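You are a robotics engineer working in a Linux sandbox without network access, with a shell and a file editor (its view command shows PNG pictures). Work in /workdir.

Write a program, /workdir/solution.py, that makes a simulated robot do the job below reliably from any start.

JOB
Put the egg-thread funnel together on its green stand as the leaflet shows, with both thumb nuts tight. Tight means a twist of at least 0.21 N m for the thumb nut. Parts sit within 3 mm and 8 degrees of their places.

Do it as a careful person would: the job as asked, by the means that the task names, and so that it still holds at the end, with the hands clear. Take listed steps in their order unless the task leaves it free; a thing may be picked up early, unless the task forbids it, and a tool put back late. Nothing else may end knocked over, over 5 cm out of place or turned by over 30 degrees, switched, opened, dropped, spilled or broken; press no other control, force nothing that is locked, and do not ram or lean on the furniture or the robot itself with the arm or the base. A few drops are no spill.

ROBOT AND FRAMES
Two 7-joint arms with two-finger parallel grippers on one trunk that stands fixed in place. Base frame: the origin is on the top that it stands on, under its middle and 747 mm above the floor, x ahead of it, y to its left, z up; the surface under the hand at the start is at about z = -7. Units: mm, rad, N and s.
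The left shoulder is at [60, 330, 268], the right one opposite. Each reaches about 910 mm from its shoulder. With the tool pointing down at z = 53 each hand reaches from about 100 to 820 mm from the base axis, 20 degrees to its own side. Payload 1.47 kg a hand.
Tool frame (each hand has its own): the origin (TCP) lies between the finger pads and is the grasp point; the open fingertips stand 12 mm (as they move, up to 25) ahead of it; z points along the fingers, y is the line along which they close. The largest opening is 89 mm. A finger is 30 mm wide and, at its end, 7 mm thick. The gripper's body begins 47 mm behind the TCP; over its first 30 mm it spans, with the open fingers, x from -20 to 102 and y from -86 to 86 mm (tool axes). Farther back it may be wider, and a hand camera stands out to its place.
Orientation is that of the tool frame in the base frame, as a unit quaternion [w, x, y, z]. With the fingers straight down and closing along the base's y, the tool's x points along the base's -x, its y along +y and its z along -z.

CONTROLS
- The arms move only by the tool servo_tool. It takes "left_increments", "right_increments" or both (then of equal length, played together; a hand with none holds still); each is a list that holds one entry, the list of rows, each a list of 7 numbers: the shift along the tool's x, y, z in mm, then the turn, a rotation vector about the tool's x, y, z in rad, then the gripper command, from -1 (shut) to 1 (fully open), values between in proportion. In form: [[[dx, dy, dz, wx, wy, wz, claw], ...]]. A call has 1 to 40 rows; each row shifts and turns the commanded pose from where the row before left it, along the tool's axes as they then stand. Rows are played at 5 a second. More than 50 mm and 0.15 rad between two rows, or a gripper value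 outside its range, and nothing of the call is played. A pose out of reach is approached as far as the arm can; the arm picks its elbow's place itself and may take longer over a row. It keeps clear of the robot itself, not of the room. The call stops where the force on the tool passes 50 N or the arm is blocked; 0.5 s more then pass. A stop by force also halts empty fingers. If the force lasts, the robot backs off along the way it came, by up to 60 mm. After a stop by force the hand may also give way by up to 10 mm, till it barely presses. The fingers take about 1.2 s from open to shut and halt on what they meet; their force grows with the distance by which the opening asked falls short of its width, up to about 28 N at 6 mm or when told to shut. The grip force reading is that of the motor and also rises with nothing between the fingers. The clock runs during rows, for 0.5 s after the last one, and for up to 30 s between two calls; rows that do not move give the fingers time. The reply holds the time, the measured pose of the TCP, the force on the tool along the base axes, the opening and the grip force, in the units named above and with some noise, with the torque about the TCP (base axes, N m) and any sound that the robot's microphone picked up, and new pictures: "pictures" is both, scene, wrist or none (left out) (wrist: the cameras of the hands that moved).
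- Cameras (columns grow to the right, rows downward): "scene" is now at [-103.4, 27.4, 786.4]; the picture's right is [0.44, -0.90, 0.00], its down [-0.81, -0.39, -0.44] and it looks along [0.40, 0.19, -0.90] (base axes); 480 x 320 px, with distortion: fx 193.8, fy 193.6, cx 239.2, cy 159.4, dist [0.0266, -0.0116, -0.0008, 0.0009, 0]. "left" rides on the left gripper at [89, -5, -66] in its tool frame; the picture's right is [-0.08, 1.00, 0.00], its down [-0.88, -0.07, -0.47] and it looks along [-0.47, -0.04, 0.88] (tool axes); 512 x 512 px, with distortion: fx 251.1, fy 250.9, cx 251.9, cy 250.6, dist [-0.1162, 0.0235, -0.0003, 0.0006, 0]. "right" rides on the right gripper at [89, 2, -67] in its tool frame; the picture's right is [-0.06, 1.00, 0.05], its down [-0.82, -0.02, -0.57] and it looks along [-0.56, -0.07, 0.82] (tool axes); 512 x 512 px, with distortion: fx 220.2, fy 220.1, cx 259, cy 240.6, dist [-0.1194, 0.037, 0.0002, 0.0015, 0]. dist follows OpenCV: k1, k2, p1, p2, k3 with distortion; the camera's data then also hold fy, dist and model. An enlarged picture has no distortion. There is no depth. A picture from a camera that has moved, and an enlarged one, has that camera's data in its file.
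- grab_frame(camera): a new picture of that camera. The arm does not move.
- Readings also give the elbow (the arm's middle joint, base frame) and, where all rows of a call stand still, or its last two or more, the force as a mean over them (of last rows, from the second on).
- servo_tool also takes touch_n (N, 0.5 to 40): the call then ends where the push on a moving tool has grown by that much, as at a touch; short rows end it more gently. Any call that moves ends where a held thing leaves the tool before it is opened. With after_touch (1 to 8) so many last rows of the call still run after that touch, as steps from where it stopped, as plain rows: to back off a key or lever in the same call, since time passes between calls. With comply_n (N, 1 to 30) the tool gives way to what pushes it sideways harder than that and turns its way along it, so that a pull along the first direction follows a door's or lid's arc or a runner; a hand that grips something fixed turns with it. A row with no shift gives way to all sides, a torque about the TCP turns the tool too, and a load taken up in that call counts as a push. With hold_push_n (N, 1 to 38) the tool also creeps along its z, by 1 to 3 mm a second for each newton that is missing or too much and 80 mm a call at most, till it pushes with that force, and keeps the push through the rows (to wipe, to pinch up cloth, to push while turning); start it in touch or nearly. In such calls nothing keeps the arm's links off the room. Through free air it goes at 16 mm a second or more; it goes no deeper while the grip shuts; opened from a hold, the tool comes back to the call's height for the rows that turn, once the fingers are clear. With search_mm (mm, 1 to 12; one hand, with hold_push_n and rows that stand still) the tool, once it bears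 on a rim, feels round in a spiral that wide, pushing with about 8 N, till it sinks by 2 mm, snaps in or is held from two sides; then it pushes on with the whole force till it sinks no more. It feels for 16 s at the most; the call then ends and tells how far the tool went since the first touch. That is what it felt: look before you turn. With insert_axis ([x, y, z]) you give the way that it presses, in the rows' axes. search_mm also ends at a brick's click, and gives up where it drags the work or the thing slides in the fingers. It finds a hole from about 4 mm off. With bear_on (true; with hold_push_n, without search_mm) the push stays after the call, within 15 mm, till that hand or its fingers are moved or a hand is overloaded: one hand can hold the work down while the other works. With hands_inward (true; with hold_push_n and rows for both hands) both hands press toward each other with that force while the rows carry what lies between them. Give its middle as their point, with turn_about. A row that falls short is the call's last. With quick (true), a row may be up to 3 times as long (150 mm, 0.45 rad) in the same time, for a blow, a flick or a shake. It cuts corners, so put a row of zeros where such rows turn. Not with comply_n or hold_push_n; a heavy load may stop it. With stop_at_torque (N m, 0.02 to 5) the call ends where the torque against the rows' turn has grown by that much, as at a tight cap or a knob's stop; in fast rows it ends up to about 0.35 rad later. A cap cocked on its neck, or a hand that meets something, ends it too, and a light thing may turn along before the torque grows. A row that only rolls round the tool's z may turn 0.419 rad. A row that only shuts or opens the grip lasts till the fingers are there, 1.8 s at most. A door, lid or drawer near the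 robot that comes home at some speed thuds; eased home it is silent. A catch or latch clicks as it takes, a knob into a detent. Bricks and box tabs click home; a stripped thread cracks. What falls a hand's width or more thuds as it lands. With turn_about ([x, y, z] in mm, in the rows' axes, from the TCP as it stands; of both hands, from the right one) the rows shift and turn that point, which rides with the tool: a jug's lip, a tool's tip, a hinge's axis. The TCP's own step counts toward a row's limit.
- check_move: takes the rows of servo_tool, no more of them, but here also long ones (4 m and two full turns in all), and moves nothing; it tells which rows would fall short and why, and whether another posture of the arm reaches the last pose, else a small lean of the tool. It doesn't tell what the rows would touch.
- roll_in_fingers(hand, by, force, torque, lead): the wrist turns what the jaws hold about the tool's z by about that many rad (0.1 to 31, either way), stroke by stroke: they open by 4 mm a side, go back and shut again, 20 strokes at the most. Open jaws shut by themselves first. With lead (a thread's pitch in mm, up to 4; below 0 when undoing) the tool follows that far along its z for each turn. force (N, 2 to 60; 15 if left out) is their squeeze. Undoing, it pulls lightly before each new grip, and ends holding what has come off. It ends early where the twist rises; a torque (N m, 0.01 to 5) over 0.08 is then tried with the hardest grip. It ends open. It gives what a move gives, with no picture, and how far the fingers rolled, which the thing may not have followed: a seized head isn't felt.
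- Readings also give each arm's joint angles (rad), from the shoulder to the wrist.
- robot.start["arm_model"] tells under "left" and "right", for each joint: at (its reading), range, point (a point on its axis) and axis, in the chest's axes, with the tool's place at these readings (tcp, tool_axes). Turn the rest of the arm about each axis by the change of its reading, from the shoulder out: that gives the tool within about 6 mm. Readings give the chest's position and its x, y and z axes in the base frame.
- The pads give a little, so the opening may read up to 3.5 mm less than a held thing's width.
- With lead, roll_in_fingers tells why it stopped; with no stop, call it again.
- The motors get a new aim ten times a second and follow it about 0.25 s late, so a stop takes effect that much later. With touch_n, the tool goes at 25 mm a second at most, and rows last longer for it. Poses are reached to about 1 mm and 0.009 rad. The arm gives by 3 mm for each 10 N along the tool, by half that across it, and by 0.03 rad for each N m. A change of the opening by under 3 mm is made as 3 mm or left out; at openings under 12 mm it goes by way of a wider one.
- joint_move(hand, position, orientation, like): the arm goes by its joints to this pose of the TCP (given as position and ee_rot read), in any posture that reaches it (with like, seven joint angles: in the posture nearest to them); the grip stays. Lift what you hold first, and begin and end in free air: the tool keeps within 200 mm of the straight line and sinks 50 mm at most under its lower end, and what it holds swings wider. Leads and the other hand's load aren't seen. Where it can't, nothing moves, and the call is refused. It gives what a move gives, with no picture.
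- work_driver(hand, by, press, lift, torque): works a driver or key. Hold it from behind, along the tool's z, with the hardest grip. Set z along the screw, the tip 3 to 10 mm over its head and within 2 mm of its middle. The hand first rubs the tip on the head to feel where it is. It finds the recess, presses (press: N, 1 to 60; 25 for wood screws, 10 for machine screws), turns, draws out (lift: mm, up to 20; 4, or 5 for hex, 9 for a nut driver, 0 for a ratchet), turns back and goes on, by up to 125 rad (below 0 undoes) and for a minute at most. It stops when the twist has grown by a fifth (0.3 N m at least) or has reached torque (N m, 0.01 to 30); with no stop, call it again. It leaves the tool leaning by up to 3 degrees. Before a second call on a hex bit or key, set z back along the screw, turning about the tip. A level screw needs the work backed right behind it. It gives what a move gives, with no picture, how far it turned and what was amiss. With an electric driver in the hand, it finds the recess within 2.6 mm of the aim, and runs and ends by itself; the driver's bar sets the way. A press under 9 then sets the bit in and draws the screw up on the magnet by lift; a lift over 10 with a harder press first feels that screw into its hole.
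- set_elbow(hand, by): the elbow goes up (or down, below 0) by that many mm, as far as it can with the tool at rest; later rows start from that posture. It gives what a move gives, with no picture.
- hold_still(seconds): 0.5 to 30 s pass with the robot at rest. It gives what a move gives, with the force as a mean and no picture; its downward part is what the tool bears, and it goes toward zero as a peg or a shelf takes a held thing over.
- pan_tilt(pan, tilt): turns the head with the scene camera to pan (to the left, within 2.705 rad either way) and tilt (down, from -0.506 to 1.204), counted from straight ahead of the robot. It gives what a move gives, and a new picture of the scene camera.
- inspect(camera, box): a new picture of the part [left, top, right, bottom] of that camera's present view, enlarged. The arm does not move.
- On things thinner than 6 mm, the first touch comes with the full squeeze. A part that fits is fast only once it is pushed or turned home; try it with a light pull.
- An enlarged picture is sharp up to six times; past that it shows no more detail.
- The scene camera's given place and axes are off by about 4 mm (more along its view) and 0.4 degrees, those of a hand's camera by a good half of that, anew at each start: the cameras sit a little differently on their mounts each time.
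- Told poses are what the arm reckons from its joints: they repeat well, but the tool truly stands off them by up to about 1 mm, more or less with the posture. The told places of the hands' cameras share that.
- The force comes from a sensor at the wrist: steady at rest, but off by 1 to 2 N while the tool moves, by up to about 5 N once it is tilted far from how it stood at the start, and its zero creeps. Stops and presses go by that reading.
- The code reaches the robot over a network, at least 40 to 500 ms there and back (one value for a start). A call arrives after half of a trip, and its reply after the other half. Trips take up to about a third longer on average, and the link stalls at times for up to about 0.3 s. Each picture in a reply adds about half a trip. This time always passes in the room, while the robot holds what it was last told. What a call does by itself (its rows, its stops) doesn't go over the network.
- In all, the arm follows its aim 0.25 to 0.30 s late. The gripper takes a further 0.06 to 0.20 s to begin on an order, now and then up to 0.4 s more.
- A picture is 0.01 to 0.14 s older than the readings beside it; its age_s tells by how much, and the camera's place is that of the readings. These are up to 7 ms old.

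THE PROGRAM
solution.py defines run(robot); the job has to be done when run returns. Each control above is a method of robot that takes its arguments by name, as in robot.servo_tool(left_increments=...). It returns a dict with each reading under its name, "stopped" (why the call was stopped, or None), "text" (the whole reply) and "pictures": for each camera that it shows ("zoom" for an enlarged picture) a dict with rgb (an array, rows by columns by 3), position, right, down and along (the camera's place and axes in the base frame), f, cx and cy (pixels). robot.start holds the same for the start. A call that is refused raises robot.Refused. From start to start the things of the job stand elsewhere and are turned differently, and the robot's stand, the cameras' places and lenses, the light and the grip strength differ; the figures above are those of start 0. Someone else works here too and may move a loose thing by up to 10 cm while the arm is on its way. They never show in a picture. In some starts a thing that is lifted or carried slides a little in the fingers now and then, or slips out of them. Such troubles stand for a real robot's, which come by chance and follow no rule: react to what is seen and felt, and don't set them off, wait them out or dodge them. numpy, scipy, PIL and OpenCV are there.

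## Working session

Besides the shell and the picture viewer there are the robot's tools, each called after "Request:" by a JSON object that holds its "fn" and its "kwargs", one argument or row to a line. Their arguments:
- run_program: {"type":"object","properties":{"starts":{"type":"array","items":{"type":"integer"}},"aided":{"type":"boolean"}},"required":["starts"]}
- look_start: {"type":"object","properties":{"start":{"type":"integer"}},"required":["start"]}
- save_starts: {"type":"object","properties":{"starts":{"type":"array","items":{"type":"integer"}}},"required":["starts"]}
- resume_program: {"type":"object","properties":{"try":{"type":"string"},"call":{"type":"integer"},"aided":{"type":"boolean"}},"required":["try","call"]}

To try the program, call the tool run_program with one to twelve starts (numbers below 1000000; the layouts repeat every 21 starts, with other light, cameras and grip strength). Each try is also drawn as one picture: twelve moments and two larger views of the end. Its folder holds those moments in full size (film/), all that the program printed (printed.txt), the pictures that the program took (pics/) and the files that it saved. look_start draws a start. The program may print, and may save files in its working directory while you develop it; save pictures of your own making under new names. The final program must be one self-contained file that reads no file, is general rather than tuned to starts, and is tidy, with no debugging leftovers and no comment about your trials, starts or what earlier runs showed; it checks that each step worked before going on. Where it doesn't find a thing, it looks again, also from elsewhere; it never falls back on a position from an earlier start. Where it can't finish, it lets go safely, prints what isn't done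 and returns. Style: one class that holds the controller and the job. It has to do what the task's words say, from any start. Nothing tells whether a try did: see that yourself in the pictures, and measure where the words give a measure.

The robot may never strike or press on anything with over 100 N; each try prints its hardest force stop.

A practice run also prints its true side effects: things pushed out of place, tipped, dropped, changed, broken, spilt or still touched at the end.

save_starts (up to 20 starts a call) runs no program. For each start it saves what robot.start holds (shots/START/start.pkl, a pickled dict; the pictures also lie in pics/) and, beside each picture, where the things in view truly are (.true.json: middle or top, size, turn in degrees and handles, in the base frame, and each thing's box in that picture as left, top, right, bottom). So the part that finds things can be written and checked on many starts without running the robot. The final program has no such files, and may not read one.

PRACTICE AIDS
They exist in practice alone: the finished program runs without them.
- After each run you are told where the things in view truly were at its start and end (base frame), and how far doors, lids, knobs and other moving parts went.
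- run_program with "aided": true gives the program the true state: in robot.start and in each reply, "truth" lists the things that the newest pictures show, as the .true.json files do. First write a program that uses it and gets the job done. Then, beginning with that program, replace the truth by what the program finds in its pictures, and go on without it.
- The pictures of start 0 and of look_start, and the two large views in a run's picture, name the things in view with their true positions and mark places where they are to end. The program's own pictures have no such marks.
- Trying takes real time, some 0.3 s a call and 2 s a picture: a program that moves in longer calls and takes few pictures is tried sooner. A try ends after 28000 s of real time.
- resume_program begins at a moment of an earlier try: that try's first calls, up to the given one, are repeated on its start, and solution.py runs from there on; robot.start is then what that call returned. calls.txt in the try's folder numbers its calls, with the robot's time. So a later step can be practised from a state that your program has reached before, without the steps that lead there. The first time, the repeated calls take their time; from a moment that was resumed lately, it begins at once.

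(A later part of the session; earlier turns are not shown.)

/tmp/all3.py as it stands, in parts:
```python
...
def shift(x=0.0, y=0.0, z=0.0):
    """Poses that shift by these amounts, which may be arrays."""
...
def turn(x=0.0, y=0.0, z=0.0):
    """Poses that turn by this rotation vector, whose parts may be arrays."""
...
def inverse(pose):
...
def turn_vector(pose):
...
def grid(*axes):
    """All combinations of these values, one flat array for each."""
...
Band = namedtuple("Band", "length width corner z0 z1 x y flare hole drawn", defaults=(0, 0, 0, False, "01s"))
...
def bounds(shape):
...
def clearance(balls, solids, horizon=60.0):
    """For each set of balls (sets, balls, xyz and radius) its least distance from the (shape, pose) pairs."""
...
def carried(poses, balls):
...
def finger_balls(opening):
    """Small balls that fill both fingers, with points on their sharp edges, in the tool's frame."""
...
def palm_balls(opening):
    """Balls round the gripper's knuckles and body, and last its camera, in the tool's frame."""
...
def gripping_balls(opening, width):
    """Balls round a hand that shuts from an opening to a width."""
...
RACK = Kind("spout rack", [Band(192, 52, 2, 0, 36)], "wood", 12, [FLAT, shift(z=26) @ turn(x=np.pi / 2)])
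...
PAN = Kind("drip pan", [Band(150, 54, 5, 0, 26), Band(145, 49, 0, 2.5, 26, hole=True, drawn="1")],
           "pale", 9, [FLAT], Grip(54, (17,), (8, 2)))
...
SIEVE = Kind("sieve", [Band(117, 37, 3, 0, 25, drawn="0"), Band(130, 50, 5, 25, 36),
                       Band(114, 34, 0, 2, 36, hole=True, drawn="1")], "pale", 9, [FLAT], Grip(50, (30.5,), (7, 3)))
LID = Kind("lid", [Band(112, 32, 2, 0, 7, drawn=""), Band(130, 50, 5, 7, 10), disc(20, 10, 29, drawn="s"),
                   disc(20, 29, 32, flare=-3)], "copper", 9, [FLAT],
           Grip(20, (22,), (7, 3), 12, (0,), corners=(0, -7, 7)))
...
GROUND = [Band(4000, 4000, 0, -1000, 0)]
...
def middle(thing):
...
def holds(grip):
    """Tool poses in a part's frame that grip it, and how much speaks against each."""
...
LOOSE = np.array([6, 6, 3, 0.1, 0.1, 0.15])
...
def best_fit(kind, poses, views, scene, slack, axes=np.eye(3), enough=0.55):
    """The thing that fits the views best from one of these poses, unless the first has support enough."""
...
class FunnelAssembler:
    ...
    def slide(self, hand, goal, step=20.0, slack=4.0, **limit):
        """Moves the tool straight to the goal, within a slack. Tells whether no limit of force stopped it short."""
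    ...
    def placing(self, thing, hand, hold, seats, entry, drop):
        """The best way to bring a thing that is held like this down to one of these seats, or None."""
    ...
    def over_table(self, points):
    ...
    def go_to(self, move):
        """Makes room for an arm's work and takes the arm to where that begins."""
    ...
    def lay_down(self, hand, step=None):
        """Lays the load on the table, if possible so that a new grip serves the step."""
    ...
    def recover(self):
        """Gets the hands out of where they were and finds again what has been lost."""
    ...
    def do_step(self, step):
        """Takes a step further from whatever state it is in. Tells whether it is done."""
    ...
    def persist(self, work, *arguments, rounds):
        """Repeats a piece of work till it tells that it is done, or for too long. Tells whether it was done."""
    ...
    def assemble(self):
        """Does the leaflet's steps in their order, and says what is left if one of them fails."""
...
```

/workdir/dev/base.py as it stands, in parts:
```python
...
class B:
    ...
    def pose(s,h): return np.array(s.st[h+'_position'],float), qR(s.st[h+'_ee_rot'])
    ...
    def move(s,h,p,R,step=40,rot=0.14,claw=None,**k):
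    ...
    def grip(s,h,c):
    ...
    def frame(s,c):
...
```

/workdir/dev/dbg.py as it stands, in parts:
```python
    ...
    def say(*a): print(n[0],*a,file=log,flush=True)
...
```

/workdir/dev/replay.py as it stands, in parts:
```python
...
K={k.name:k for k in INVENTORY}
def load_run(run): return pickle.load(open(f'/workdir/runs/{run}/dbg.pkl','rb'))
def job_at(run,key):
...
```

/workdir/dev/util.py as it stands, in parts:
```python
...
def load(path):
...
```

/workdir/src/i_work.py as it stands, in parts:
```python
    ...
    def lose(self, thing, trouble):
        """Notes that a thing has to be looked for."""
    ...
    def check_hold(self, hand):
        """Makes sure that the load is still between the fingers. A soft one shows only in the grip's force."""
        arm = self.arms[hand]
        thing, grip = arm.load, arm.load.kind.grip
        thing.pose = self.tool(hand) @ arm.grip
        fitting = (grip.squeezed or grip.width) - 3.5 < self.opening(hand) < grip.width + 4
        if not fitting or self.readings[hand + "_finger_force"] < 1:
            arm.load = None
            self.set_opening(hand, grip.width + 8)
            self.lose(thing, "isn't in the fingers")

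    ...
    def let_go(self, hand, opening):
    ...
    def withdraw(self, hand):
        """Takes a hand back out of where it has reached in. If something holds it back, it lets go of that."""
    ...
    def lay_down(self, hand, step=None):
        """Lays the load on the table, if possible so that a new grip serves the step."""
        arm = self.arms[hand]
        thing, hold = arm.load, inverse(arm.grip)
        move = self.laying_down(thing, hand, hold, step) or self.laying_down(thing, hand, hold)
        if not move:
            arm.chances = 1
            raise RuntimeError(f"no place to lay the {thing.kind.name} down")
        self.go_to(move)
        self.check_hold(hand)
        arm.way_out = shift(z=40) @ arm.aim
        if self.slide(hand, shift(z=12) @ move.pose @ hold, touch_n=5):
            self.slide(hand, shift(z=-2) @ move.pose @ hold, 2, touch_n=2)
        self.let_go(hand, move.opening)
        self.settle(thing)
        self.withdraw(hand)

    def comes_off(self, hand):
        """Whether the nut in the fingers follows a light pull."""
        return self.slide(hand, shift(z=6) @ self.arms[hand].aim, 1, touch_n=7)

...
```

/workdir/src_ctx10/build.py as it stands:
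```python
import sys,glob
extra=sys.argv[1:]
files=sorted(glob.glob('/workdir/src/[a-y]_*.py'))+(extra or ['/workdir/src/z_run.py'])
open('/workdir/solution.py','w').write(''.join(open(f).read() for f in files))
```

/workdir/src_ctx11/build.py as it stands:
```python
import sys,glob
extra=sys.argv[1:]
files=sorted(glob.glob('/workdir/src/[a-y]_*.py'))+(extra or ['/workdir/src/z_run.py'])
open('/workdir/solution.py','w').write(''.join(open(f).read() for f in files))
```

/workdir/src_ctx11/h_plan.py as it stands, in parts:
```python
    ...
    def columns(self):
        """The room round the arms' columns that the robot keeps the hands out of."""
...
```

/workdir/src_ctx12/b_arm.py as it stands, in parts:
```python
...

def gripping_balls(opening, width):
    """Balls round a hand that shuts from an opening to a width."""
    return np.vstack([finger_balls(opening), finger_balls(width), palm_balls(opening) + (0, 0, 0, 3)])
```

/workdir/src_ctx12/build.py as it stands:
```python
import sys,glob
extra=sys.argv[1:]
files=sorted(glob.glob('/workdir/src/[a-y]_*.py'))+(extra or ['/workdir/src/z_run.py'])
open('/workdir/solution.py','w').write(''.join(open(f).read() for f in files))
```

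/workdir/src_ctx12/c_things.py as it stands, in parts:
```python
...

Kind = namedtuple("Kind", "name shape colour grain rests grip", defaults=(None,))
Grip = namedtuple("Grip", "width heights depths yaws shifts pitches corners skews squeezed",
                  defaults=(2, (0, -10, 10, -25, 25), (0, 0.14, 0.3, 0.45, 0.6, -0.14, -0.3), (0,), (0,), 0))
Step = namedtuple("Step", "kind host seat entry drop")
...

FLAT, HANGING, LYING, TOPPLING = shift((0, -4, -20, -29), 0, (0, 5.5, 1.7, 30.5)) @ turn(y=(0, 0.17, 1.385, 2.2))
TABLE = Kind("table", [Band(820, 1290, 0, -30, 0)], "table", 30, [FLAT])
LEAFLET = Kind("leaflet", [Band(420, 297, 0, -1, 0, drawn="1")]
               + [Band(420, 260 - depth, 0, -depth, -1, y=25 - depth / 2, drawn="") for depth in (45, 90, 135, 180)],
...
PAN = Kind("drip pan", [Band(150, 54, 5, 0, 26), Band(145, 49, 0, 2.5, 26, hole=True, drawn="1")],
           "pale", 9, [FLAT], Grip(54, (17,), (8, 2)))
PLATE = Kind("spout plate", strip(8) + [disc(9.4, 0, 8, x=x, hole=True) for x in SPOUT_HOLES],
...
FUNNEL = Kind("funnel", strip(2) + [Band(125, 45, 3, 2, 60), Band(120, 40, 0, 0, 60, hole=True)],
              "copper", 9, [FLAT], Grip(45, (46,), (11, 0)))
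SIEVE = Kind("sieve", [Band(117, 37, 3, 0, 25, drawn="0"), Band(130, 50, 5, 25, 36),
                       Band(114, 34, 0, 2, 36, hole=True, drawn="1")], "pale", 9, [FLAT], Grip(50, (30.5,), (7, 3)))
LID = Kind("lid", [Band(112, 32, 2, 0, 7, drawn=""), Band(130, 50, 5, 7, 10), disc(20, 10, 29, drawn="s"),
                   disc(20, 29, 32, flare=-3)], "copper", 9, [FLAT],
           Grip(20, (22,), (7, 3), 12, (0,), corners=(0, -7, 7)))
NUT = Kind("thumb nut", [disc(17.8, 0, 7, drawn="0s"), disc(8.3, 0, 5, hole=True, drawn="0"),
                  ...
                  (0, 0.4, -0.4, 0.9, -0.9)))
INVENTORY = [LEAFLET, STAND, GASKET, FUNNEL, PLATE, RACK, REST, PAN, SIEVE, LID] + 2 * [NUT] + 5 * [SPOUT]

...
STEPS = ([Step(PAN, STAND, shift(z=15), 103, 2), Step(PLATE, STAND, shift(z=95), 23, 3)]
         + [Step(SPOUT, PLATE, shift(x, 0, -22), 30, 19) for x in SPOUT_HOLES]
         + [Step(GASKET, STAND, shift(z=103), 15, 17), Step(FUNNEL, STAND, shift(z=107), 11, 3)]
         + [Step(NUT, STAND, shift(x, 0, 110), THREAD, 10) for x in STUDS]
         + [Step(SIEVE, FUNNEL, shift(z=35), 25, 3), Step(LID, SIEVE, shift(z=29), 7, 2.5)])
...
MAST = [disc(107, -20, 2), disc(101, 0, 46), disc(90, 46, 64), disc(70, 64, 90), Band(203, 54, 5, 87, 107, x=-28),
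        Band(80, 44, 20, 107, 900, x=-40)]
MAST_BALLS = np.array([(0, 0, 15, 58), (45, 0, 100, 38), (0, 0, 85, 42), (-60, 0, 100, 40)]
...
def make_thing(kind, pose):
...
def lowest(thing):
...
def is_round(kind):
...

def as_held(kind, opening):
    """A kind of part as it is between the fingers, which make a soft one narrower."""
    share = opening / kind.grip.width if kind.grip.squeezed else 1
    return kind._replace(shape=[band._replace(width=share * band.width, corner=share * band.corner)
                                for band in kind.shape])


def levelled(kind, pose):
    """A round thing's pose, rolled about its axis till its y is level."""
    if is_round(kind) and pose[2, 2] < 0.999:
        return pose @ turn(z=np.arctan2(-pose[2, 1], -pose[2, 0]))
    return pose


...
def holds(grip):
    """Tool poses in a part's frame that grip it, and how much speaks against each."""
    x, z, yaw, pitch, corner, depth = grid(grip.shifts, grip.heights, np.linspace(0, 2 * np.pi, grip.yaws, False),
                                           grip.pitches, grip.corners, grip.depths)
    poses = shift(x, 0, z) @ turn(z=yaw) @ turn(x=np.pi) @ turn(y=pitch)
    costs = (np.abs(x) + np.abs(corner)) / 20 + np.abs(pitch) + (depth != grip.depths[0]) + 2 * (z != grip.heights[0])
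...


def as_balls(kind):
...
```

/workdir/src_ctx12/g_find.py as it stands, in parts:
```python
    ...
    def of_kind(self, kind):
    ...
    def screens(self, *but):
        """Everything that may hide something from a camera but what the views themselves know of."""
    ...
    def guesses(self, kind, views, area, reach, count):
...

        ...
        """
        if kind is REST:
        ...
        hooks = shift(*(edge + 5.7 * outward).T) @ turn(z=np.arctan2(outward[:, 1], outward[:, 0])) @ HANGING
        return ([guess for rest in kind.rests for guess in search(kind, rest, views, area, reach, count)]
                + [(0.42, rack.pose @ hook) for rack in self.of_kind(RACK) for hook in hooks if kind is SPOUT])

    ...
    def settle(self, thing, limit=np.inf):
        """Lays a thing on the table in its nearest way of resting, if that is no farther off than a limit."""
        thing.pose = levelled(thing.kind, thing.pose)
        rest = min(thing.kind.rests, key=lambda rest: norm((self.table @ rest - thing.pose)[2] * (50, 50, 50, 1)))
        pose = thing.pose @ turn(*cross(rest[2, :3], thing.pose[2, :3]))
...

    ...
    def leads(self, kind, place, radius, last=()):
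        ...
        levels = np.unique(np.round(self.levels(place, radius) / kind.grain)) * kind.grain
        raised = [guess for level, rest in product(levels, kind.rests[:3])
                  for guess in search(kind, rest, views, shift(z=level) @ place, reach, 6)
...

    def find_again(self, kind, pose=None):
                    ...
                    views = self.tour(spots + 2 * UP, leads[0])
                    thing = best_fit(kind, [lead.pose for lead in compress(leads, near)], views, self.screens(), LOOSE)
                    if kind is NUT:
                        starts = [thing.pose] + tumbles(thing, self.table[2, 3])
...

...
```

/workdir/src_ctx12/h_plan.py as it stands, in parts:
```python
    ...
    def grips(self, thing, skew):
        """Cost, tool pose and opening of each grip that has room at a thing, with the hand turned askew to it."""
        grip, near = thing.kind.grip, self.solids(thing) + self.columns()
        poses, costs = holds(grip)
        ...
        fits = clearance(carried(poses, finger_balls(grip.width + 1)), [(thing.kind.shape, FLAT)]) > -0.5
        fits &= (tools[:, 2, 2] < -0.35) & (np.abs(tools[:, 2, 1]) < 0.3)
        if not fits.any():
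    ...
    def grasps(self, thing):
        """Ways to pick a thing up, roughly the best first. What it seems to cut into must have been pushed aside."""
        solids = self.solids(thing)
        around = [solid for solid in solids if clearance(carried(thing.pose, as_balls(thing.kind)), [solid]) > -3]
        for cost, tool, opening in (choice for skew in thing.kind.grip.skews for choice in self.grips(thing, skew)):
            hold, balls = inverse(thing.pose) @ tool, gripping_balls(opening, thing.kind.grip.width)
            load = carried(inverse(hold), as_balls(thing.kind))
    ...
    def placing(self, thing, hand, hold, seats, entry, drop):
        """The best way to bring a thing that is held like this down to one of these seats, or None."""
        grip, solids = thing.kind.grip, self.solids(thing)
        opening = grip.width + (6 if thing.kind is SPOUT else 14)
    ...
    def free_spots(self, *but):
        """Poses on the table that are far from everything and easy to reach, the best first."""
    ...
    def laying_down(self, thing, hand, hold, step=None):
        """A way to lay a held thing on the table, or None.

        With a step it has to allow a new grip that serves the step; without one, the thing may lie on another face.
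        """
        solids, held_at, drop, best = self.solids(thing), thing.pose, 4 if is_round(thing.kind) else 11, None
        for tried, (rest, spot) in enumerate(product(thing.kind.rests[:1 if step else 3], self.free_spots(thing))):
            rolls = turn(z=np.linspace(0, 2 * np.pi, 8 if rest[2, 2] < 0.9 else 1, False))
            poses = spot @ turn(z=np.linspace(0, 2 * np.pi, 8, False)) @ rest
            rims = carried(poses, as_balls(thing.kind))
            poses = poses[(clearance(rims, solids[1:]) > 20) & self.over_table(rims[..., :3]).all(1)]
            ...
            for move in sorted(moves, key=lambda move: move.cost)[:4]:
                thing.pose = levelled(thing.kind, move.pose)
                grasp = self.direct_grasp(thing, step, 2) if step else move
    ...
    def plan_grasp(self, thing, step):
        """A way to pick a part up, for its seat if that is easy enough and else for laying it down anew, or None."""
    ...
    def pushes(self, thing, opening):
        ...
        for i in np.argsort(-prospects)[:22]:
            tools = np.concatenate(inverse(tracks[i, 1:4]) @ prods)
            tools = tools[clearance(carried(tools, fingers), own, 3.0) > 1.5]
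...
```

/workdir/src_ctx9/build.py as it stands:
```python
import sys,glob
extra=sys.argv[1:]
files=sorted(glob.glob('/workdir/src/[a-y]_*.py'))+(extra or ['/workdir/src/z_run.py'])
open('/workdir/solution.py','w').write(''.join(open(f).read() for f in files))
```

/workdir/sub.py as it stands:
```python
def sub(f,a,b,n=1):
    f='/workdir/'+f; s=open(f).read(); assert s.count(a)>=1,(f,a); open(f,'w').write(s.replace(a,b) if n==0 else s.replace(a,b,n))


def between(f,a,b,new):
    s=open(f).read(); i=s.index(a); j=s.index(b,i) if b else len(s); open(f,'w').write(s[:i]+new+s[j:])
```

```bash
cd /workdir && python - <<'E'
from sub import sub
C='src/c_things.py'
sub(C,'''Kind = namedtuple("Kind", "name shape colour grain rests grip", defaults=(None,))
Grip = namedtuple("Grip", "width heights depths yaws shifts pitches corners skews squeezed",
                  defaults=(2, (0, -10, 10, -25, 25), (0, 0.14, 0.3, 0.45, 0.6, -0.14, -0.3), (0,), (0,), 0))''',
'''Kind = namedtuple("Kind", "name shape colour grain rests grip falls", defaults=(None, ()))
Grip = namedtuple("Grip", "width heights depths yaws shifts pitches corners skews squeezed frame",
                  defaults=(2, (0, -10, 10, -25, 25), (0, 0.14, 0.3, 0.45, 0.6, -0.14, -0.3), (0,), (0,), 0, shift()))
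Fall = namedtuple("Fall", "roll grip")''')
sub(C,'''

FLAT, HANGING, LYING''','''

def on_side(roll, height, edge):
    """A part that has rolled onto its side is gripped across its height, at the edge that is up."""
    return Fall(roll, Grip(height, (edge - 7,), (8,), frame=shift(z=height / 2) @ turn(x=-np.pi / 2)))


def on_head(width, depth, pitches):
    """A part that lies upside down is gripped across its underside."""
    return Fall(np.pi, Grip(width, (-depth,), (8,), pitches=pitches, frame=turn(x=np.pi)))


FLAT, HANGING, LYING''')
sub(C,'''           "pale", 9, [FLAT], Grip(54, (17,), (8, 2)))''','''           "pale", 9, [FLAT], Grip(54, (17,), (8, 2)), (on_side(1.57, 26, 27), on_head(54, 4, (1.0, 1.15))))''')
sub(C,'''              "copper", 9, [FLAT], Grip(45, (46,), (11, 0)))''','''              "copper", 9, [FLAT], Grip(45, (46,), (11, 0)), (on_side(1.66, 60, 24), on_head(56, 4, (0, 0.3))))''')
sub(C,'''                       Band(114, 34, 0, 2, 36, hole=True, drawn="1")], "pale", 9, [FLAT], Grip(50, (30.5,), (7, 3)))''',
'''                       Band(114, 34, 0, 2, 36, hole=True, drawn="1")], "pale", 9, [FLAT],
             Grip(50, (30.5,), (7, 3)), (on_side(1.4, 36, 22), on_head(37, 4, (1.0, 1.15))))''')
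sub(C,'''           Grip(20, (22,), (7, 3), 12, (0,), corners=(0, -7, 7)))''','''           Grip(20, (22,), (7, 3), 12, (0,), corners=(0, -7, 7)), (on_side(2.25, 10, 26),))''')
sub(C,'''INVENTORY = [''','''TIPS = turn(x=(0.6, 0, 2.1), y=(0, 1.0, 0))  # Tilts from which a part topples onto its foot, or else onto its side
INVENTORY = [''')
sub(C,'Band(80, 44, 20, 107, 900, x=-40)]','Band(1000, 44, 20, 107, 2000, x=-500)]')
sub(C,'''def as_held(kind, opening):''','''def grip_from(kind, side):
    """That grip on a kind of part which comes most nearly from a side, given in the part's axes."""
    return max([kind.grip] + [fall.grip for fall in kind.falls], key=lambda grip: grip.frame[:3, 2] @ side)


def on_ground(kind, tilts):
    """Poses in which a thing with these tilts just touches the ground."""
    return [shift(z=-lowest(make_thing(kind, tilt))) @ tilt for tilt in tilts]


def faces(kind):
    """All ways in which a thing may rest, also after a fall."""
    return kind.rests + on_ground(kind, [turn(x=fall.roll) for fall in kind.falls])


def as_held(kind, opening):''')
sub(C,'''    """A round thing's pose, rolled about its axis till its y is level."""
    if is_round(kind) and pose[2, 2] < 0.999:
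        return pose @ turn(z=np.arctan2(-pose[2, 1], -pose[2, 0]))
    return pose
''','''    """Of the poses in which a thing looks alike, the one with its y level (if it is round) or upward."""
    if is_round(kind) and pose[2, 2] < 0.999:
        return pose @ turn(z=np.arctan2(-pose[2, 1], -pose[2, 0]))
    return pose @ turn(z=np.pi * (pose[2, 1] < -0.5))
''')
sub(C,'poses = shift(x, 0, z) @ turn(z=yaw)','poses = grip.frame @ shift(x, 0, z) @ turn(z=yaw)')
G='src/g_find.py'
sub(G,'''        return ([guess for rest in kind.rests for guess''','''        rests = faces(kind) if self.surveyed else kind.rests
        return ([guess for rest in rests for guess''')
sub(G,'rest = min(thing.kind.rests, key','rest = min(faces(thing.kind), key')
sub(G,'product(levels, kind.rests[:3])','product(levels, faces(kind)[:3])')
sub(G,'''                    thing = best_fit(kind, [lead.pose for lead in compress(leads, near)], views, self.screens(), LOOSE)
''','''                    starts = [lead.pose for lead in compress(leads, near)]
                    thing = best_fit(kind, starts, views, self.screens(), LOOSE, enough=1 if kind.falls else 0.55)
''')
H='src/h_plan.py'
sub(H,'''        grip, near = thing.kind.grip, self.solids(thing) + self.columns()''','''        grip, near = grip_from(thing.kind, thing.pose[2, :3]), self.solids(thing) + self.columns()''')
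sub(H,'''(np.abs(tools[:, 2, 1]) < 0.3)''','''(np.abs(tools[:, 2, 1]) < (0.75 if thing.kind.falls else 0.3))''')
sub(H,'''        solids = self.solids(thing)
        around =''','''        solids, width = self.solids(thing), grip_from(thing.kind, thing.pose[2, :3]).width
        around =''')
sub(H,'gripping_balls(opening, thing.kind.grip.width)','gripping_balls(opening, width)')
sub(H,'grip, solids = thing.kind.grip, self.solids(thing)','grip, solids = grip_from(thing.kind, -hold[:3, 2]), self.solids(thing)')
sub(H,'''        With a step it has to allow a new grip that serves the step; without one, the thing may lie on another face.
        """
        solids, held_at, drop, best = self.solids(thing), thing.pose, 4 if is_round(thing.kind) else 11, None
        for tried, (rest, spot) in enumerate(product(thing.kind.rests[:1 if step else 3], self.free_spots(thing))):
            rolls = turn(z=np.linspace(0, 2 * np.pi, 8 if rest[2, 2] < 0.9 else 1, False))
            poses = spot @ turn(z=np.linspace(0, 2 * np.pi, 8, False)) @ rest
            rims = carried(poses, as_balls(thing.kind))''','''        With a step it has to allow a new grip that serves the step; without one, it may lie on another face or topple.
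        """
        kind, solids, held_at, best = thing.kind, self.solids(thing), thing.pose, None
        drop, symmetry = (4, 8) if is_round(kind) else (11, 2)
        rests = kind.rests[:1] if step else kind.rests[:3] + on_ground(kind, TIPS if kind.falls else ())
        for tried, (rest, spot) in enumerate(product(rests, self.free_spots(thing))):
            rolls = turn(z=np.linspace(0, 2 * np.pi, symmetry if rest[2, 2] < 0.9 else 1, False))
            poses = spot @ turn(z=np.linspace(0, 2 * np.pi, 8, False)) @ rest
            rims = carried(poses, as_balls(kind))''')
sub(H,'thing.pose = levelled(thing.kind, move.pose)','thing.pose = levelled(kind, move.pose)')
sub(H,'tools = np.concatenate(inverse(tracks[i, 1:4]) @ prods)','tools = (inverse(tracks[i, 1:4]) @ prods).reshape(-1, 4, 4)')
I='src/i_work.py'
sub(I,'thing, grip = arm.load, arm.load.kind.grip','thing, grip = arm.load, grip_from(arm.load.kind, -arm.grip[2, :3])')
sub(I,'''        self.let_go(hand, move.opening)
        self.settle(thing)
        self.withdraw(hand)
''','''        self.let_go(hand, move.opening)
        if thing.kind.falls and move.pose[2, 2] < 0.9:
            arm.way_out = arm.aim @ shift(z=-50)
            self.lose(thing, "was tipped back toward its foot")
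        self.settle(thing)
        self.withdraw(hand)
''')
E
grep -n 'kind\.grip\|levelled' src/*.py
cat > dev/t29.py <<'E'
exec(open('/workdir/dev/replay.py').read())
run='072_start382'; D=load_run(run); keys=[k for k in D['states'] if k[1]=='do_step']
for name,si in (('drip pan',0),('funnel',8),('sieve',11),('lid',12)):
    key=[k for k in keys if sum(t[2] for t in D['states'][k]['things'])==si][0]
    for rest in faces(K[name])[1:]:
        job=job_at(run,key); th=job.of_kind(K[name])[0]; th.pose=th.pose@rest; t=time.time()
        g=job.plan_grasp(th,STEPS[si])
        if g is None: print(name,rest[2,:3],'no grasp',len(job.grips(th,0)),len(list(islice(job.grasps(th),8))),time.time()-t); continue
        m=job.laying_down(th,g.hand,g.hold)
        print(name,rest[2,:3],g.hand,'tool z',(g.pose@g.hold)[:3,2],'c %.1f'%g.cost,'-> up',m.pose[2,:3],'rise',m.way[2],'tool z',(m.pose@m.hold)[:3,2],'c %.1f'%m.cost,'%.1fs'%(time.time()-t))
E
export OMP_NUM_THREADS=1 OPENBLAS_NUM_THREADS=1; python dev/t29.py
```

```text
src/c_things.py:124:    return max([kind.grip] + [fall.grip for fall in kind.falls], key=lambda grip: grip.frame[:3, 2] @ side)
src/c_things.py:139:    share = opening / kind.grip.width if kind.grip.squeezed else 1
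src/c_things.py:144:def levelled(kind, pose):
src/g_find.py:78:        thing.pose = levelled(thing.kind, thing.pose)
src/h_plan.py:55:        for cost, tool, opening in (choice for skew in thing.kind.grip.skews for choice in self.grips(thing, skew)):
src/h_plan.py:146:                thing.pose = levelled(kind, move.pose)
src/i_work.py:164:        self.set_opening(hand, thing.kind.grip.squeezed)
drip pan [0. 1. 0.] right tool z [-0.13 -0.04 -0.99] c 0.5 -> up [0.   0.56 0.83] rise 0.0 tool z [-0.71 -0.43 -0.56] c 1.0 2.7s
drip pan [ 0.  0. -1.] right tool z [-0.87 -0.28 -0.41] c 3.8 -> up [0.84 0.   0.54] rise 0.0 tool z [-0.83  0.06 -0.55] c 2.1 5.5s
funnel [ 0.    1.   -0.09] left tool z [ 0.14  0.08 -0.99] c 0.6 -> up [0.   0.56 0.83] rise 0.0 tool z [-0.2  -0.8  -0.56] c 8.4 3.1s
funnel [ 0.  0. -1.] left tool z [-0.  0. -1.] c 0.6 -> up [ 0.   -0.86 -0.5 ] rise 0.0 tool z [-0.06 -0.86 -0.5 ] c 9.1 3.0s
sieve [0.   0.99 0.17] left tool z [ 0.16 -0.06 -0.99] c 1.1 -> up [0.   0.56 0.83] rise 0.0 tool z [ 0.82 -0.06 -0.56] c 6.7 3.9s
sieve [ 0.  0. -1.] no grasp 40 8 15.02679967880249
lid [ 0.    0.78 -0.63] right tool z [-0.57 -0.35 -0.74] c 1.2 -> up [0.   0.56 0.83] rise 0.0 tool z [-0.76  0.35 -0.54] c 1.5 4.1s
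```

```bash
cd /workdir && cat > dev/t30.py <<'E'
exec(open('/workdir/dev/replay.py').read())
for kind in (PAN,SIEVE):
    g=kind.falls[1].grip._replace(yaws=1,pitches=(0.9,1.0,1.1,1.2),shifts=(0,-25,25,-45,45),corners=(0,-7,7))
    poses,costs=holds(g); x,z,yaw,pitch,corner,depth=grid(g.shifts,g.heights,[0],g.pitches,g.corners,g.depths)
    up=faces(kind)[2]; tip=on_ground(kind,TIPS)[1]; B=gripping_balls(g.width+16,g.width)
    for P,a,b,c in zip(poses,x,pitch,corner):
        own=clearance(carried(P[None],finger_balls(g.width+1)),[(kind.shape,FLAT)])[0]; palm=clearance(carried(P[None],palm_balls(g.width)),[(kind.shape,FLAT)])[0]
        pick=clearance(carried((up@P)[None],B),[(GROUND,FLAT)])[0]
        put=max(clearance(carried((tip@turn(z=r)@P)[None],B),[(GROUND,FLAT)])[0] for r in (0,np.pi) if (tip@turn(z=r)@P)[2,2]<0)
        if c==0: print(kind.name,a,b,c,'own %.1f palm %.1f pick %.1f put %.1f'%(own,palm,pick,put))
E
python dev/t30.py
```

```text
drip pan 0 0.9 0 own 0.5 palm 23.5 pick 5.3 put -18.5
drip pan 0 1.0 0 own 0.5 palm 18.3 pick 5.1 put -7.0
drip pan 0 1.1 0 own 0.5 palm 11.2 pick 5.0 put 5.1
drip pan 0 1.2 0 own 0.5 palm 3.8 pick 1.9 put 17.5
drip pan -25 0.9 0 own 0.5 palm 27.1 pick 5.3 put 2.5
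drip pan -25 1.0 0 own 0.5 palm 22.6 pick 5.1 put 14.1
drip pan -25 1.1 0 own 0.5 palm 18.5 pick 5.0 put 26.1
drip pan -25 1.2 0 own 0.5 palm 14.9 pick 1.9 put 38.6
drip pan 25 0.9 0 own 0.5 palm 12.2 pick 5.3 put -39.6
drip pan 25 1.0 0 own 0.5 palm 2.6 pick 5.1 put -28.0
drip pan 25 1.1 0 own 0.5 palm -5.8 pick 5.0 put -15.9
drip pan 25 1.2 0 own 0.5 palm -10.1 pick 1.9 put -3.5
drip pan -45 0.9 0 own 0.5 palm 36.2 pick 5.3 put 19.3
drip pan -45 1.0 0 own 0.5 palm 34.2 pick 5.1 put 30.9
drip pan -45 1.1 0 own 0.5 palm 32.5 pick 5.0 put 43.0
drip pan -45 1.2 0 own 0.5 palm 31.1 pick 1.9 put 55.4
drip pan 45 0.9 0 own 0.5 palm 11.7 pick 5.3 put -56.4
drip pan 45 1.0 0 own 0.5 palm 1.0 pick 5.1 put -44.8
drip pan 45 1.1 0 own 0.5 palm -10.0 pick 5.0 put -32.8
drip pan 45 1.2 0 own 0.5 palm -21.1 pick 1.9 put -20.4
sieve 0 0.9 0 own 0.5 palm 27.0 pick 15.3 put -31.7
sieve 0 1.0 0 own 0.5 palm 21.3 pick 15.1 put -19.9
sieve 0 1.1 0 own 0.5 palm 16.0 pick 15.0 put -7.7
sieve 0 1.2 0 own 0.5 palm 11.3 pick 12.7 put 4.9
sieve -25 0.9 0 own 0.5 palm 36.3 pick 15.3 put -10.7
sieve -25 1.0 0 own 0.5 palm 33.9 pick 15.1 put 1.1
sieve -25 1.1 0 own 0.5 palm 31.9 pick 15.0 put 13.4
sieve -25 1.2 0 own 0.5 palm 30.3 pick 12.7 put 26.0
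sieve 25 0.9 0 own 0.5 palm 20.4 pick 15.3 put -52.7
sieve 25 1.0 0 own 0.5 palm 14.3 pick 15.1 put -41.0
sieve 25 1.1 0 own 0.5 palm 10.1 pick 15.0 put -28.7
sieve 25 1.2 0 own 0.5 palm 4.5 pick 12.7 put -16.1
sieve -45 0.9 0 own 0.5 palm 49.4 pick 15.3 put 6.2
sieve -45 1.0 0 own 0.5 palm 48.9 pick 15.1 put 17.9
sieve -45 1.1 0 own 0.5 palm 48.5 pick 15.0 put 30.2
sieve -45 1.2 0 own 0.5 palm 48.3 pick 12.7 put 42.8
sieve 45 0.9 0 own 0.5 palm 13.3 pick 15.3 put -69.6
sieve 45 1.0 0 own 0.5 palm 3.2 pick 15.1 put -57.8
sieve 45 1.1 0 own 0.5 palm -6.0 pick 15.0 put -45.6
sieve 45 1.2 0 own 0.5 palm -11.4 pick 12.7 put -32.9
```

```bash
cd /workdir && python - <<'E'
from sub import sub
C='src/c_things.py'
sub(C,'''def on_head(width, depth, pitches):
    """A part that lies upside down is gripped across its underside."""
    return Fall(np.pi, Grip(width, (-depth,), (8,), pitches=pitches, frame=turn(x=np.pi)))''','''def on_head(width, shifts=(-25, 25), pitches=(1.1,)):
    """A part that lies upside down is gripped across its underside, as a rule so that it can go end over end."""
    return Fall(np.pi, Grip(width, (-4,), (8,), 2, shifts, pitches, frame=turn(x=np.pi)))''')
sub(C,'on_head(54, 4, (1.0, 1.15))','on_head(54)')
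sub(C,'on_head(37, 4, (1.0, 1.15))','on_head(37)')
sub(C,'on_head(56, 4, (0, 0.3))','on_head(56, (0,), (0, 0.3))')
E
export OMP_NUM_THREADS=1 OPENBLAS_NUM_THREADS=1; python dev/t29.py; grep -n 'do_step' runs/072_start382/log.txt | tr '\n' ';'; grep -n 'do_step' runs/072_start386/log.txt | tr '\n' ';'; grep -c REFUSED runs/072_start38[26]/log.txt
```

```text
drip pan [0. 1. 0.] right tool z [-0.13 -0.04 -0.99] c 0.5 -> up [0.   0.56 0.83] rise 0.0 tool z [-0.71 -0.43 -0.56] c 1.0 2.8s
drip pan [ 0.  0. -1.] right tool z [-0.85 -0.27 -0.45] c 5.6 -> up [0.84 0.   0.54] rise 0.0 tool z [-0.86  0.06 -0.5 ] c 1.0 3.8s
funnel [ 0.    1.   -0.09] left tool z [ 0.14  0.08 -0.99] c 0.6 -> up [0.   0.56 0.83] rise 0.0 tool z [-0.2  -0.8  -0.56] c 8.4 3.1s
funnel [ 0.  0. -1.] left tool z [-0.  0. -1.] c 0.6 -> up [ 0.   -0.86 -0.5 ] rise 0.0 tool z [-0.06 -0.86 -0.5 ] c 9.1 2.2s
sieve [0.   0.99 0.17] left tool z [ 0.16 -0.06 -0.99] c 1.1 -> up [0.   0.56 0.83] rise 0.0 tool z [ 0.82 -0.06 -0.56] c 6.7 4.1s
sieve [ 0.  0. -1.] left tool z [ 0.3   0.84 -0.45] c 3.8 -> up [-0.84  0.    0.54] rise 0.0 tool z [ 0.86 -0.06 -0.5 ] c 7.8 4.9s
lid [ 0.    0.78 -0.63] right tool z [-0.57 -0.35 -0.74] c 1.2 -> up [0.   0.56 0.83] rise 0.0 tool z [-0.76  0.35 -0.54] c 1.5 3.7s
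5:81 do_step drip pan t 162;10:94 do_step drip pan t 186;15:104 do_step drip pan t 198;24:131 do_step drip pan t 245;34:153 do_step spout plate t 280;39:167 do_step spout plate t 302;47:182 do_step spout t 323;50:184 do_step spout t 329;54:193 do_step spout t 356;62:209 do_step spout t 375;66:220 do_step spout t 393;74:236 do_step spout t 413;77:237 do_step spout t 416;81:247 do_step spout t 445;89:262 do_step spout t 462;93:275 do_step spout t 484;102:295 do_step spout t 510;106:311 do_step spout t 538;114:333 do_step gasket t 572;123:348 do_step gasket t 598;133:364 do_step funnel t 619;138:374 do_step funnel t 633;146:388 do_step thumb nut t 650;152:398 do_step thumb nut t 674;180:483 do_step thumb nut t 872;186:492 do_step thumb nut t 891;224:589 do_step sieve t 1097;229:600 do_step sieve t 1112;237:615 do_step lid t 1132;242:626 do_step lid t 1148;5:82 do_step drip pan t 163;10:97 do_step drip pan t 193;18:112 do_step spout plate t 218;23:124 do_step spout plate t 236;31:139 do_step spout t 259;35:151 do_step spout t 285;43:167 do_step spout t 305;47:179 do_step spout t 328;55:194 do_step spout t 347;59:207 do_step spout t 372;67:227 do_step spout t 403;71:238 do_step spout t 424;79:255 do_step spout t 449;83:267 do_step spout t 473;91:282 do_step gasket t 494;99:293 do_step gasket t 512;109:308 do_step funnel t 533;114:319 do_step funnel t 550;122:334 do_step thumb nut t 572;128:346 do_step thumb nut t 601;158:434 do_step thumb nut t 808;164:444 do_step thumb nut t 831;202:542 do_step sieve t 1050;207:553 do_step sieve t 1067;215:565 do_step lid t 1086;220:575 do_step lid t 1102;runs/072_start382/log.txt:2
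runs/072_start386/log.txt:0
```

```bash
cd /workdir && cat > dev/toss.py <<'E'
G=job.assemble.__func__.__globals__
def held(): return next(((h,a) for h,a in job.arms.items() if a.load),(None,None))
def until_held(step):
    def work():
        h,a=held()
        if a and a.load.pose[2,2]>0.9 and grip_from(a.load.kind,-a.grip[2,:3]) is a.load.kind.grip: return True
        job.do_step(step)
    return job.persist(work,rounds=12)
def toss(kind,tilt,height,pitched):
    def work():
        job.recover(); h,a=held()
        if not a:
            th=job.of_kind(kind)[0]; plain=G['holds']
            if pitched: G['holds']=lambda g:plain(g._replace(pitches=(1.1,),shifts=(-25,25),heights=(bounds(kind.shape)[1][2]-5,)) if kind is not LID else g._replace(pitches=(1.1,1.2)))
            gs=sorted(islice(job.grasps(th),8),key=lambda m:m.cost); G['holds']=plain
            g=next(g for g in gs if where(th,g.hand,g.hold)); job.pick(th,g); return
        th=a.load; hold=inverse(a.grip); m=where(th,h,hold); job.go_to(m); job.slide(h,shift(*m.way)@m.pose@hold,5,touch_n=4)
        job.let_go(h,m.opening+4); a.way_out=a.aim@shift(z=-50)
        with suppress(RuntimeError): job.lose(th,'tossed')
        return True
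    def where(th,h,hold):
        for spot in job.free_spots(th):
            P=spot@turn(z=np.linspace(0,2*np.pi,8,False))@shift(z=height)@on_ground(kind,[tilt])[0]
            rims=carried(P,as_balls(kind)); P=P[(clearance(rims,job.solids(th)[1:])>20)&job.over_table(rims[...,:3]).all(1)]
            m=job.placing(th,h,hold,[p@turn(z=r) for p in P for r in (0,np.pi)],0,40)
            if m: return m
    job.persist(work,rounds=6)
for kind,tilt,height,pitched in eval(PLAN):
    say('=== toss',kind.name,turn_vector(tilt),height)
    try: toss(kind,tilt,height,pitched)
    except StopIteration: say('=== no toss'); continue
    ok=until_held(next(s for s in STEPS if s.kind is kind)); say('=== result',ok); print(kind.name,ok)
    if not ok: break
    job.persist(lambda:job.recover() or (held()[0] and job.lay_down(held()[0])) or True,rounds=3)
E
cat > dev/mktoss.sh <<'E'
(echo "PLAN='''$3'''"; cat /workdir/dev/toss.py) > /tmp/code.py; python /workdir/dev/mkres.py $1 $2 /tmp/code.py
E
sh dev/mktoss.sh 072_start386 82 '[(SIEVE,turn(x=1.1),5,0),(FUNNEL,turn(x=1.2),5,0),(PAN,turn(y=2.14),3,1),(LID,turn(x=1.7),75,0)]'
```

```text
(82, 'do_step')
```

Request:
{"fn": "resume_program", "kwargs": {
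  "try": "072_start386",
  "call": 82,
  "aided": true
}}

```text
start 386: the program ran to its end; ended at 396 s after 133 calls; force stops 0; side effects: none; picture: runs/074_start386/film.png
truly, at the start (base frame, mm): drip pan middle [300.0, -143.0, 5.0], turned -100.0 degrees; spout plate middle [209.0, 476.0, 14.0], turned -138.0 degrees; gasket middle [277.0, 413.0, 12.0], turned -140.0 degrees; copper funnel middle [481.0, 422.0, 22.0], turned -103.0 degrees; brass spout middle [473.0, 155.0, -3.0], turned 46.0 degrees; brass spout middle [402.0, -227.0, -3.0], turned -170.0 degrees; brass spout middle [57.0, -227.0, -3.0], turned -108.0 degrees; brass spout middle [135.0, -50.0, -3.0], turned 80.0 degrees; brass spout middle [494.0, -5.0, -3.0], turned -135.0 degrees; yolk sieve middle [397.0, -67.0, 10.0], turned -81.0 degrees; funnel lid middle [423.0, -368.0, 8.0], turned 1.0 degrees; thumb nut middle [517.0, -222.0, 2.0], turned 31.0 degrees; thumb nut middle [463.0, -166.0, 2.0], turned 153.0 degrees; funnel stand middle [292.0, 104.0, 51.0], turned -100.0 degrees; leaflet middle [655.0, 51.0, 124.0], turned -103.0 degrees; spout rack middle [211.0, -151.0, 18.0], turned -100.0 degrees
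truly, at the end (base frame, mm): drip pan middle [300.0, -143.0, 5.0], turned -100.0 degrees; spout plate middle [209.0, 476.0, 14.0], turned -138.0 degrees; gasket middle [277.0, 413.0, 12.0], turned -140.0 degrees; copper funnel middle [430.0, 344.0, 22.0], turned 171.0 degrees; brass spout middle [473.0, 155.0, -3.0], turned 46.0 degrees; brass spout middle [402.0, -227.0, -3.0], turned -170.0 degrees; brass spout middle [57.0, -227.0, -3.0], turned -108.0 degrees; brass spout middle [135.0, -50.0, -3.0], turned 80.0 degrees; brass spout middle [494.0, -5.0, -3.0], turned -135.0 degrees; yolk sieve middle [395.0, -501.0, 10.0], turned -143.0 degrees; funnel lid middle [418.0, -354.0, 8.0], turned -53.0 degrees; thumb nut middle [517.0, -222.0, 2.0], turned 31.0 degrees; thumb nut middle [463.0, -166.0, 2.0], turned 153.0 degrees; spout rack middle [211.0, -151.0, 18.0], turned -100.0 degrees
sieve True
funnel True
lid True
calls 215 clock 395.9
```

```bash
cd /workdir && grep -v 'do_step\|let_go' runs/074_start386/log.txt | cut -c1-150
```

```text
82 === toss sieve [1.1 0.  0. ] 5
82 pick sieve [397.5 -66.8  10.3] right p-0 c0.6 w66 t 164
86   fit sight sieve sup 0.85 moved [-0.6  0.4  0. ] [0. 0. 0.] err [-0.1  0.6  0.4] tilt 0.0/0
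88   fit sight sieve sup 0.82 moved [-0.   0.1  0.1] [-0.  -0.  -0.1] err [-0.1  0.8  0.4] tilt 0.0/0
93   fit sight_load sieve sup 0.80 moved [-0.3  0.3 -0.4] [-0.  0. -0.] err [-0.5  0.3  0.4] tilt 0.1/0
98 find_again sieve t 193
107   fit find_again sieve sup 0.89 moved [1.5 0.1 0.7] [-0.1 -0.4  0.1] err [ 1.3 -1.3  0.3] tilt 0.4/0
107   adopt [('1.72', [383.0, -509.0, 10.0], True)] ['err [ 1.3 -1.3  0.3] tilt 0.4/0']
107 pick sieve [ 383.4 -509.3   10.3] right p34 c7.8 w66 t 207
110   fit sight sieve sup 0.85 moved [-1.3  0.5  0. ] [-0.  -0.  -0.1] err [ 0.2 -0.8  0.4] tilt 0.0/0
112   fit sight sieve sup 0.80 moved [ 0.2 -0.4 -0.1] [-0.  -0.   0.1] err [ 0.4 -1.2  0.3] tilt 0.0/0
117   fit sight_load sieve sup 0.73 moved [-0.3  0.3  0.2] [-0.2 -0.2 -0.1] err [-0.5 -0.7  0.4] tilt 0.3/0
117 === result True
117 lay_down right t 222
127 === toss funnel [1.2 0.  0. ] 5
127 pick funnel [480.8 422.1  22.3] left p-0 c0.4 w61 t 244
132   fit sight funnel sup 0.77 moved [ 0.  -0.2  0.1] [ 0.  -0.   0.1] err [-0.2 -0.1  0.4] tilt 0.0/0
134   fit sight funnel sup 0.78 moved [0.  0.  0.1] [ 0.  0. -0.] err [-0.1 -0.1  0.5] tilt 0.0/0
139   fit sight_load funnel sup 0.73 moved [ 0.4 -0.2  0.6] [ 0.3 -0.1 -0.2] err [ 0.4 -0.6  1.4] tilt 0.2/0
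144 find_again funnel t 273
152   fit find_again funnel sup 0.83 moved [-1.2 -1.8  0.9] [-0.   0.1  0. ] err [-0.8 -0.2 -0.3] tilt 0.1/0
152   adopt [('1.60', [430.0, 358.0, 22.0], True)] ['err [-0.8 -0.2 -0.3] tilt 0.1/0']
152 pick funnel [430.2 357.8  22.3] left p-0 c0.7 w61 t 288
155   fit sight funnel sup 0.79 moved [ 0.6  0.6 -0. ] [-0. -0.  0.] err [-0.2  0.3  0.3] tilt 0.0/0
157   fit sight funnel sup 0.77 moved [-0.2 -0.1  0.2] [ 0. -0.  0.] err [-0.4  0.2  0.5] tilt 0.0/0
162   fit sight_load funnel sup 0.71 moved [-0.  -0.5  0.6] [ 0.1 -0.  -0.1] err [0.  0.  1.3] tilt 0.1/0
162 === result True
162 lay_down left t 302
167 === toss drip pan [0.  2.1 0. ] 3
167 === no toss
167 === toss lid [1.7 0.  0. ] 75
167 pick lid [ 423.1 -368.5    8.3] right p-0 c0.3 w36 t 312
173   fit sight lid sup 0.73 moved [ 0.3  0.3 -0.2] [ 0.   0.  -0.3] err [ 0.4 -0.2  0.1] tilt 0.0/0
175   fit sight lid sup 0.70 moved [-0.2  0.7 -0.1] [ 0.  -0.   0.2] err [ 0.2  0.5 -0. ] tilt 0.0/0
180   fit sight_load lid sup 0.86 moved [-0.1  0.2  0.4] [-0.1 -0.1  0.1] err [-0.3  0.5  0.6] tilt 0.1/0
185 find_again lid t 343
200   fit find_again lid sup 0.83 moved [-1.3 -0.7 -1.4] [-0.2  0.5  0.1] err [-1.  -0.4 -1.7] tilt 0.6/0
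200   adopt [('1.59', [416.0, -347.0, 6.0], True)] ['err [-1.  -0.4 -1.7] tilt 0.6/0']
200 pick lid [ 415.8 -347.5    8.3] right p0 c0.6 w36 t 368
203   fit sight lid sup 0.72 moved [ 1.7  0.3 -0.2] [ 0.   0.  -0.1] err [ 0.5 -0.2  0.1] tilt 0.0/0
205   fit sight lid sup 0.68 moved [-0.   0.2  0. ] [ 0.   0.  -0.6] err [ 0.5 -0.   0.1] tilt 0.0/0
210   fit sight_load lid sup 0.88 moved [-0.4  0.3  0.1] [ 0.1 -0.   0.7] err [ 0.2 -0.5  0.6] tilt 0.1/0
210 === result True
210 lay_down right t 384
```

```bash
cd /workdir && python - <<'E'
from sub import sub
sub('dev/toss.py',"gs=sorted(islice(job.grasps(th),8),key=lambda m:m.cost); G['holds']=plain","gs=sorted(islice(job.grasps(th),8),key=lambda m:m.cost); G['holds']=plain; say('grasps',len(gs))")
sub('dev/toss.py',"heights=(bounds(kind.shape)[1][2]-5,))","heights=(bounds(kind.shape)[1][2]-4,))")
sub('dev/toss.py',"pitches=(1.1,),shifts","pitches=(pitched,),shifts")
sub('dev/toss.py',"pitches=(1.1,1.2)","pitches=(pitched,),yaws=2,corners=(0,)")
sub('dev/toss.py',"for r in (0,np.pi)],0,40)","for r in (0,np.pi)],70,90)")
sub('dev/toss.py',"job.let_go(h,m.opening+4)","job.let_go(h,m.opening+(20 if pitched else 4))")
E
sh dev/mktoss.sh 072_start386 82 '[(FUNNEL,turn(y=2.5),3,1.0),(PAN,turn(y=2.3),3,0.8),(SIEVE,turn(y=2.3),3,0.8),(LID,turn(y=2.3),3,0.8)]'
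```

```text
(82, 'do_step')
```

Request:
{"fn": "resume_program", "kwargs": {
  "try": "072_start386",
  "call": 82,
  "aided": true
}}

```text
start 386: the program ran to its end; ended at 313 s after 63 calls; force stops 0; side effects: none; picture: runs/075_start386/film.png
truly, at the start (base frame, mm): drip pan middle [300.0, -143.0, 5.0], turned -100.0 degrees; spout plate middle [209.0, 476.0, 14.0], turned -138.0 degrees; gasket middle [277.0, 413.0, 12.0], turned -140.0 degrees; copper funnel middle [481.0, 422.0, 22.0], turned -103.0 degrees; brass spout middle [473.0, 155.0, -3.0], turned 46.0 degrees; brass spout middle [402.0, -227.0, -3.0], turned -170.0 degrees; brass spout middle [57.0, -227.0, -3.0], turned -108.0 degrees; brass spout middle [135.0, -50.0, -3.0], turned 80.0 degrees; brass spout middle [494.0, -5.0, -3.0], turned -135.0 degrees; yolk sieve middle [397.0, -67.0, 10.0], turned -81.0 degrees; funnel lid middle [423.0, -368.0, 8.0], turned 1.0 degrees; thumb nut middle [517.0, -222.0, 2.0], turned 31.0 degrees; thumb nut middle [463.0, -166.0, 2.0], turned 153.0 degrees; funnel stand middle [292.0, 104.0, 51.0], turned -100.0 degrees; leaflet middle [655.0, 51.0, 124.0], turned -103.0 degrees; spout rack middle [211.0, -151.0, 18.0], turned -100.0 degrees
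truly, at the end (base frame, mm): drip pan middle [395.0, -501.0, 5.0], turned -8.0 degrees; spout plate middle [209.0, 476.0, 14.0], turned -138.0 degrees; gasket middle [277.0, 413.0, 12.0], turned -140.0 degrees; copper funnel middle [481.0, 422.0, 22.0], turned -103.0 degrees; brass spout middle [473.0, 155.0, -3.0], turned 46.0 degrees; brass spout middle [402.0, -227.0, -3.0], turned -170.0 degrees; brass spout middle [57.0, -227.0, -3.0], turned -108.0 degrees; brass spout middle [135.0, -50.0, -3.0], turned 80.0 degrees; brass spout middle [494.0, -5.0, -3.0], turned -135.0 degrees; yolk sieve middle [397.0, -67.0, 10.0], turned -81.0 degrees; funnel lid middle [423.0, -368.0, 8.0], turned 1.0 degrees; thumb nut middle [517.0, -222.0, 2.0], turned 31.0 degrees; thumb nut middle [463.0, -166.0, 2.0], turned 153.0 degrees; spout rack middle [211.0, -151.0, 18.0], turned -100.0 degrees; plate rest middle [245.0, 443.0, 1.0], turned -129.0 degrees
Trying again: no free way for the right arm.
Trying again: the right arm took another posture.
Trying again: the right arm refuses its way.
Trying again: the right arm refuses its way.
Trying again: the right arm refuses its way.
drip pan True
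calls 135 clock 313.2
```

```bash
cd /workdir && grep -v 'do_step\|let_go\|adopt' runs/075_start386/log.txt | sed 's/moved.*err/err/' | cut -c1-150
```

```text
82 === toss funnel [0.  2.5 0. ] 3
82 grasps 8
82 === no toss
82 === toss drip pan [0.  2.3 0. ] 3
82 grasps 8
82 pick drip pan [ 301.  -143.2    5.1] right p46 c5.2 w70 t 164
86   fit sight drip pan sup 0.89 err [1.2 0.5 0.2] tilt 0.0/0
88   fit sight drip pan sup 0.78 err [1.  0.7 0.2] tilt 0.0/0
93   fit sight_load drip pan sup 0.78 err [0.8 0.6 1.2] tilt 0.3/0
96   REFUSED joint_move it found no way there; nothing moved
101   REFUSED joint_move it found no way there; nothing moved
102   REFUSED joint_move it found no way there; nothing moved
103   REFUSED joint_move it found no way there; nothing moved
104   REFUSED joint_move it found no way there; nothing moved
104   REFUSED joint_move it found no way there; nothing moved
105   REFUSED joint_move it found no way there; nothing moved
105   REFUSED joint_move it found no way there; nothing moved
105   REFUSED joint_move it found no way there; nothing moved
105   REFUSED joint_move it found no way there; nothing moved
105 lay_down right t 245
118 pick drip pan [ 395.2 -501.4    5.3] right p8 c2.7 w70 t 280
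122   fit sight drip pan sup 0.93 err [0.6 0.2 0.3] tilt 0.0/0
124   fit sight drip pan sup 0.87 err [0.9 0.4 0.4] tilt 0.0/0
129   fit sight_load drip pan sup 0.88 err [0.4 0.6 0.6] tilt 0.1/0
129 === result True
129 lay_down right t 299
135 === toss sieve [0.  2.3 0. ] 3
135 grasps 8
135 === no toss
135 === toss lid [0.  2.3 0. ] 3
135 grasps 0
135 === no toss
```

```bash
cd /workdir && python - <<'E'
s=open('dev/toss.py').read()
a=s.index('def toss('); b=s.index('for kind,tilt')
s=s[:a]+'''def toss(kind,off,height):
    def work():
        job.recover(); h,a=held()
        if not a:
            th=job.of_kind(kind)[0]; gs=sorted(islice(job.grasps(th),8),key=lambda m:m.cost)
            g=next(g for g in gs if where(th,g.hand,g.hold)); job.pick(th,g); return
        th=a.load; hold=inverse(a.grip); m=where(th,h,hold); job.go_to(m); job.slide(h,shift(*m.way)@m.pose@hold,5,touch_n=4)
        job.let_go(h,88); a.way_out=a.aim@shift(z=-50)
        with suppress(RuntimeError): job.lose(th,'tossed')
        return True
    def where(th,h,hold):
        rack=job.of_kind(RACK)[0]; c=middle(rack); side=abs(rack.pose[2,2])<0.5; half,top=(18,52) if side else (26,36)
        F=shift(*c[:2],job.table[2,3])@turn(z=np.arctan2(rack.pose[1,0],rack.pose[0,0]))
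        S=[F@turn(z=r) for r in (0,np.pi)]
        room=[clearance(carried((f@shift(0,half+70))[None],as_balls(kind)),job.solids(th,rack)[1:])[0] for f in S]
        P=S[np.argmax(room)]@shift(0,half+off,top+height)
        return job.placing(th,h,hold,[P@turn(z=r) for r in (0,np.pi)],10,5)
for kind,off,height in eval(PLAN):
    say('=== toss',kind.name,off,height)
    try: toss(kind,off,height)
    except StopIteration: say('=== no toss'); continue
    ok=until_held(next(s for s in STEPS if s.kind is kind)); say('=== result',ok); print(kind.name,ok)
    if not ok: break
    job.persist(lambda:job.recover() or (held()[0] and job.lay_down(held()[0])) or True,rounds=3)
'''
open('dev/toss.py','w').write(s)
E
cat > dev/tl.sh <<'E'
grep -v 'do_step\|let_go\|adopt' /workdir/runs/$1*/log.txt | sed 's/moved.*err/err/' | cut -c1-150
E
sh dev/mktoss.sh 072_start386 82 '[(PAN,12,30),(SIEVE,8,10),(LID,8,30),(FUNNEL,12,10)]'
```

```text
(82, 'do_step')
```

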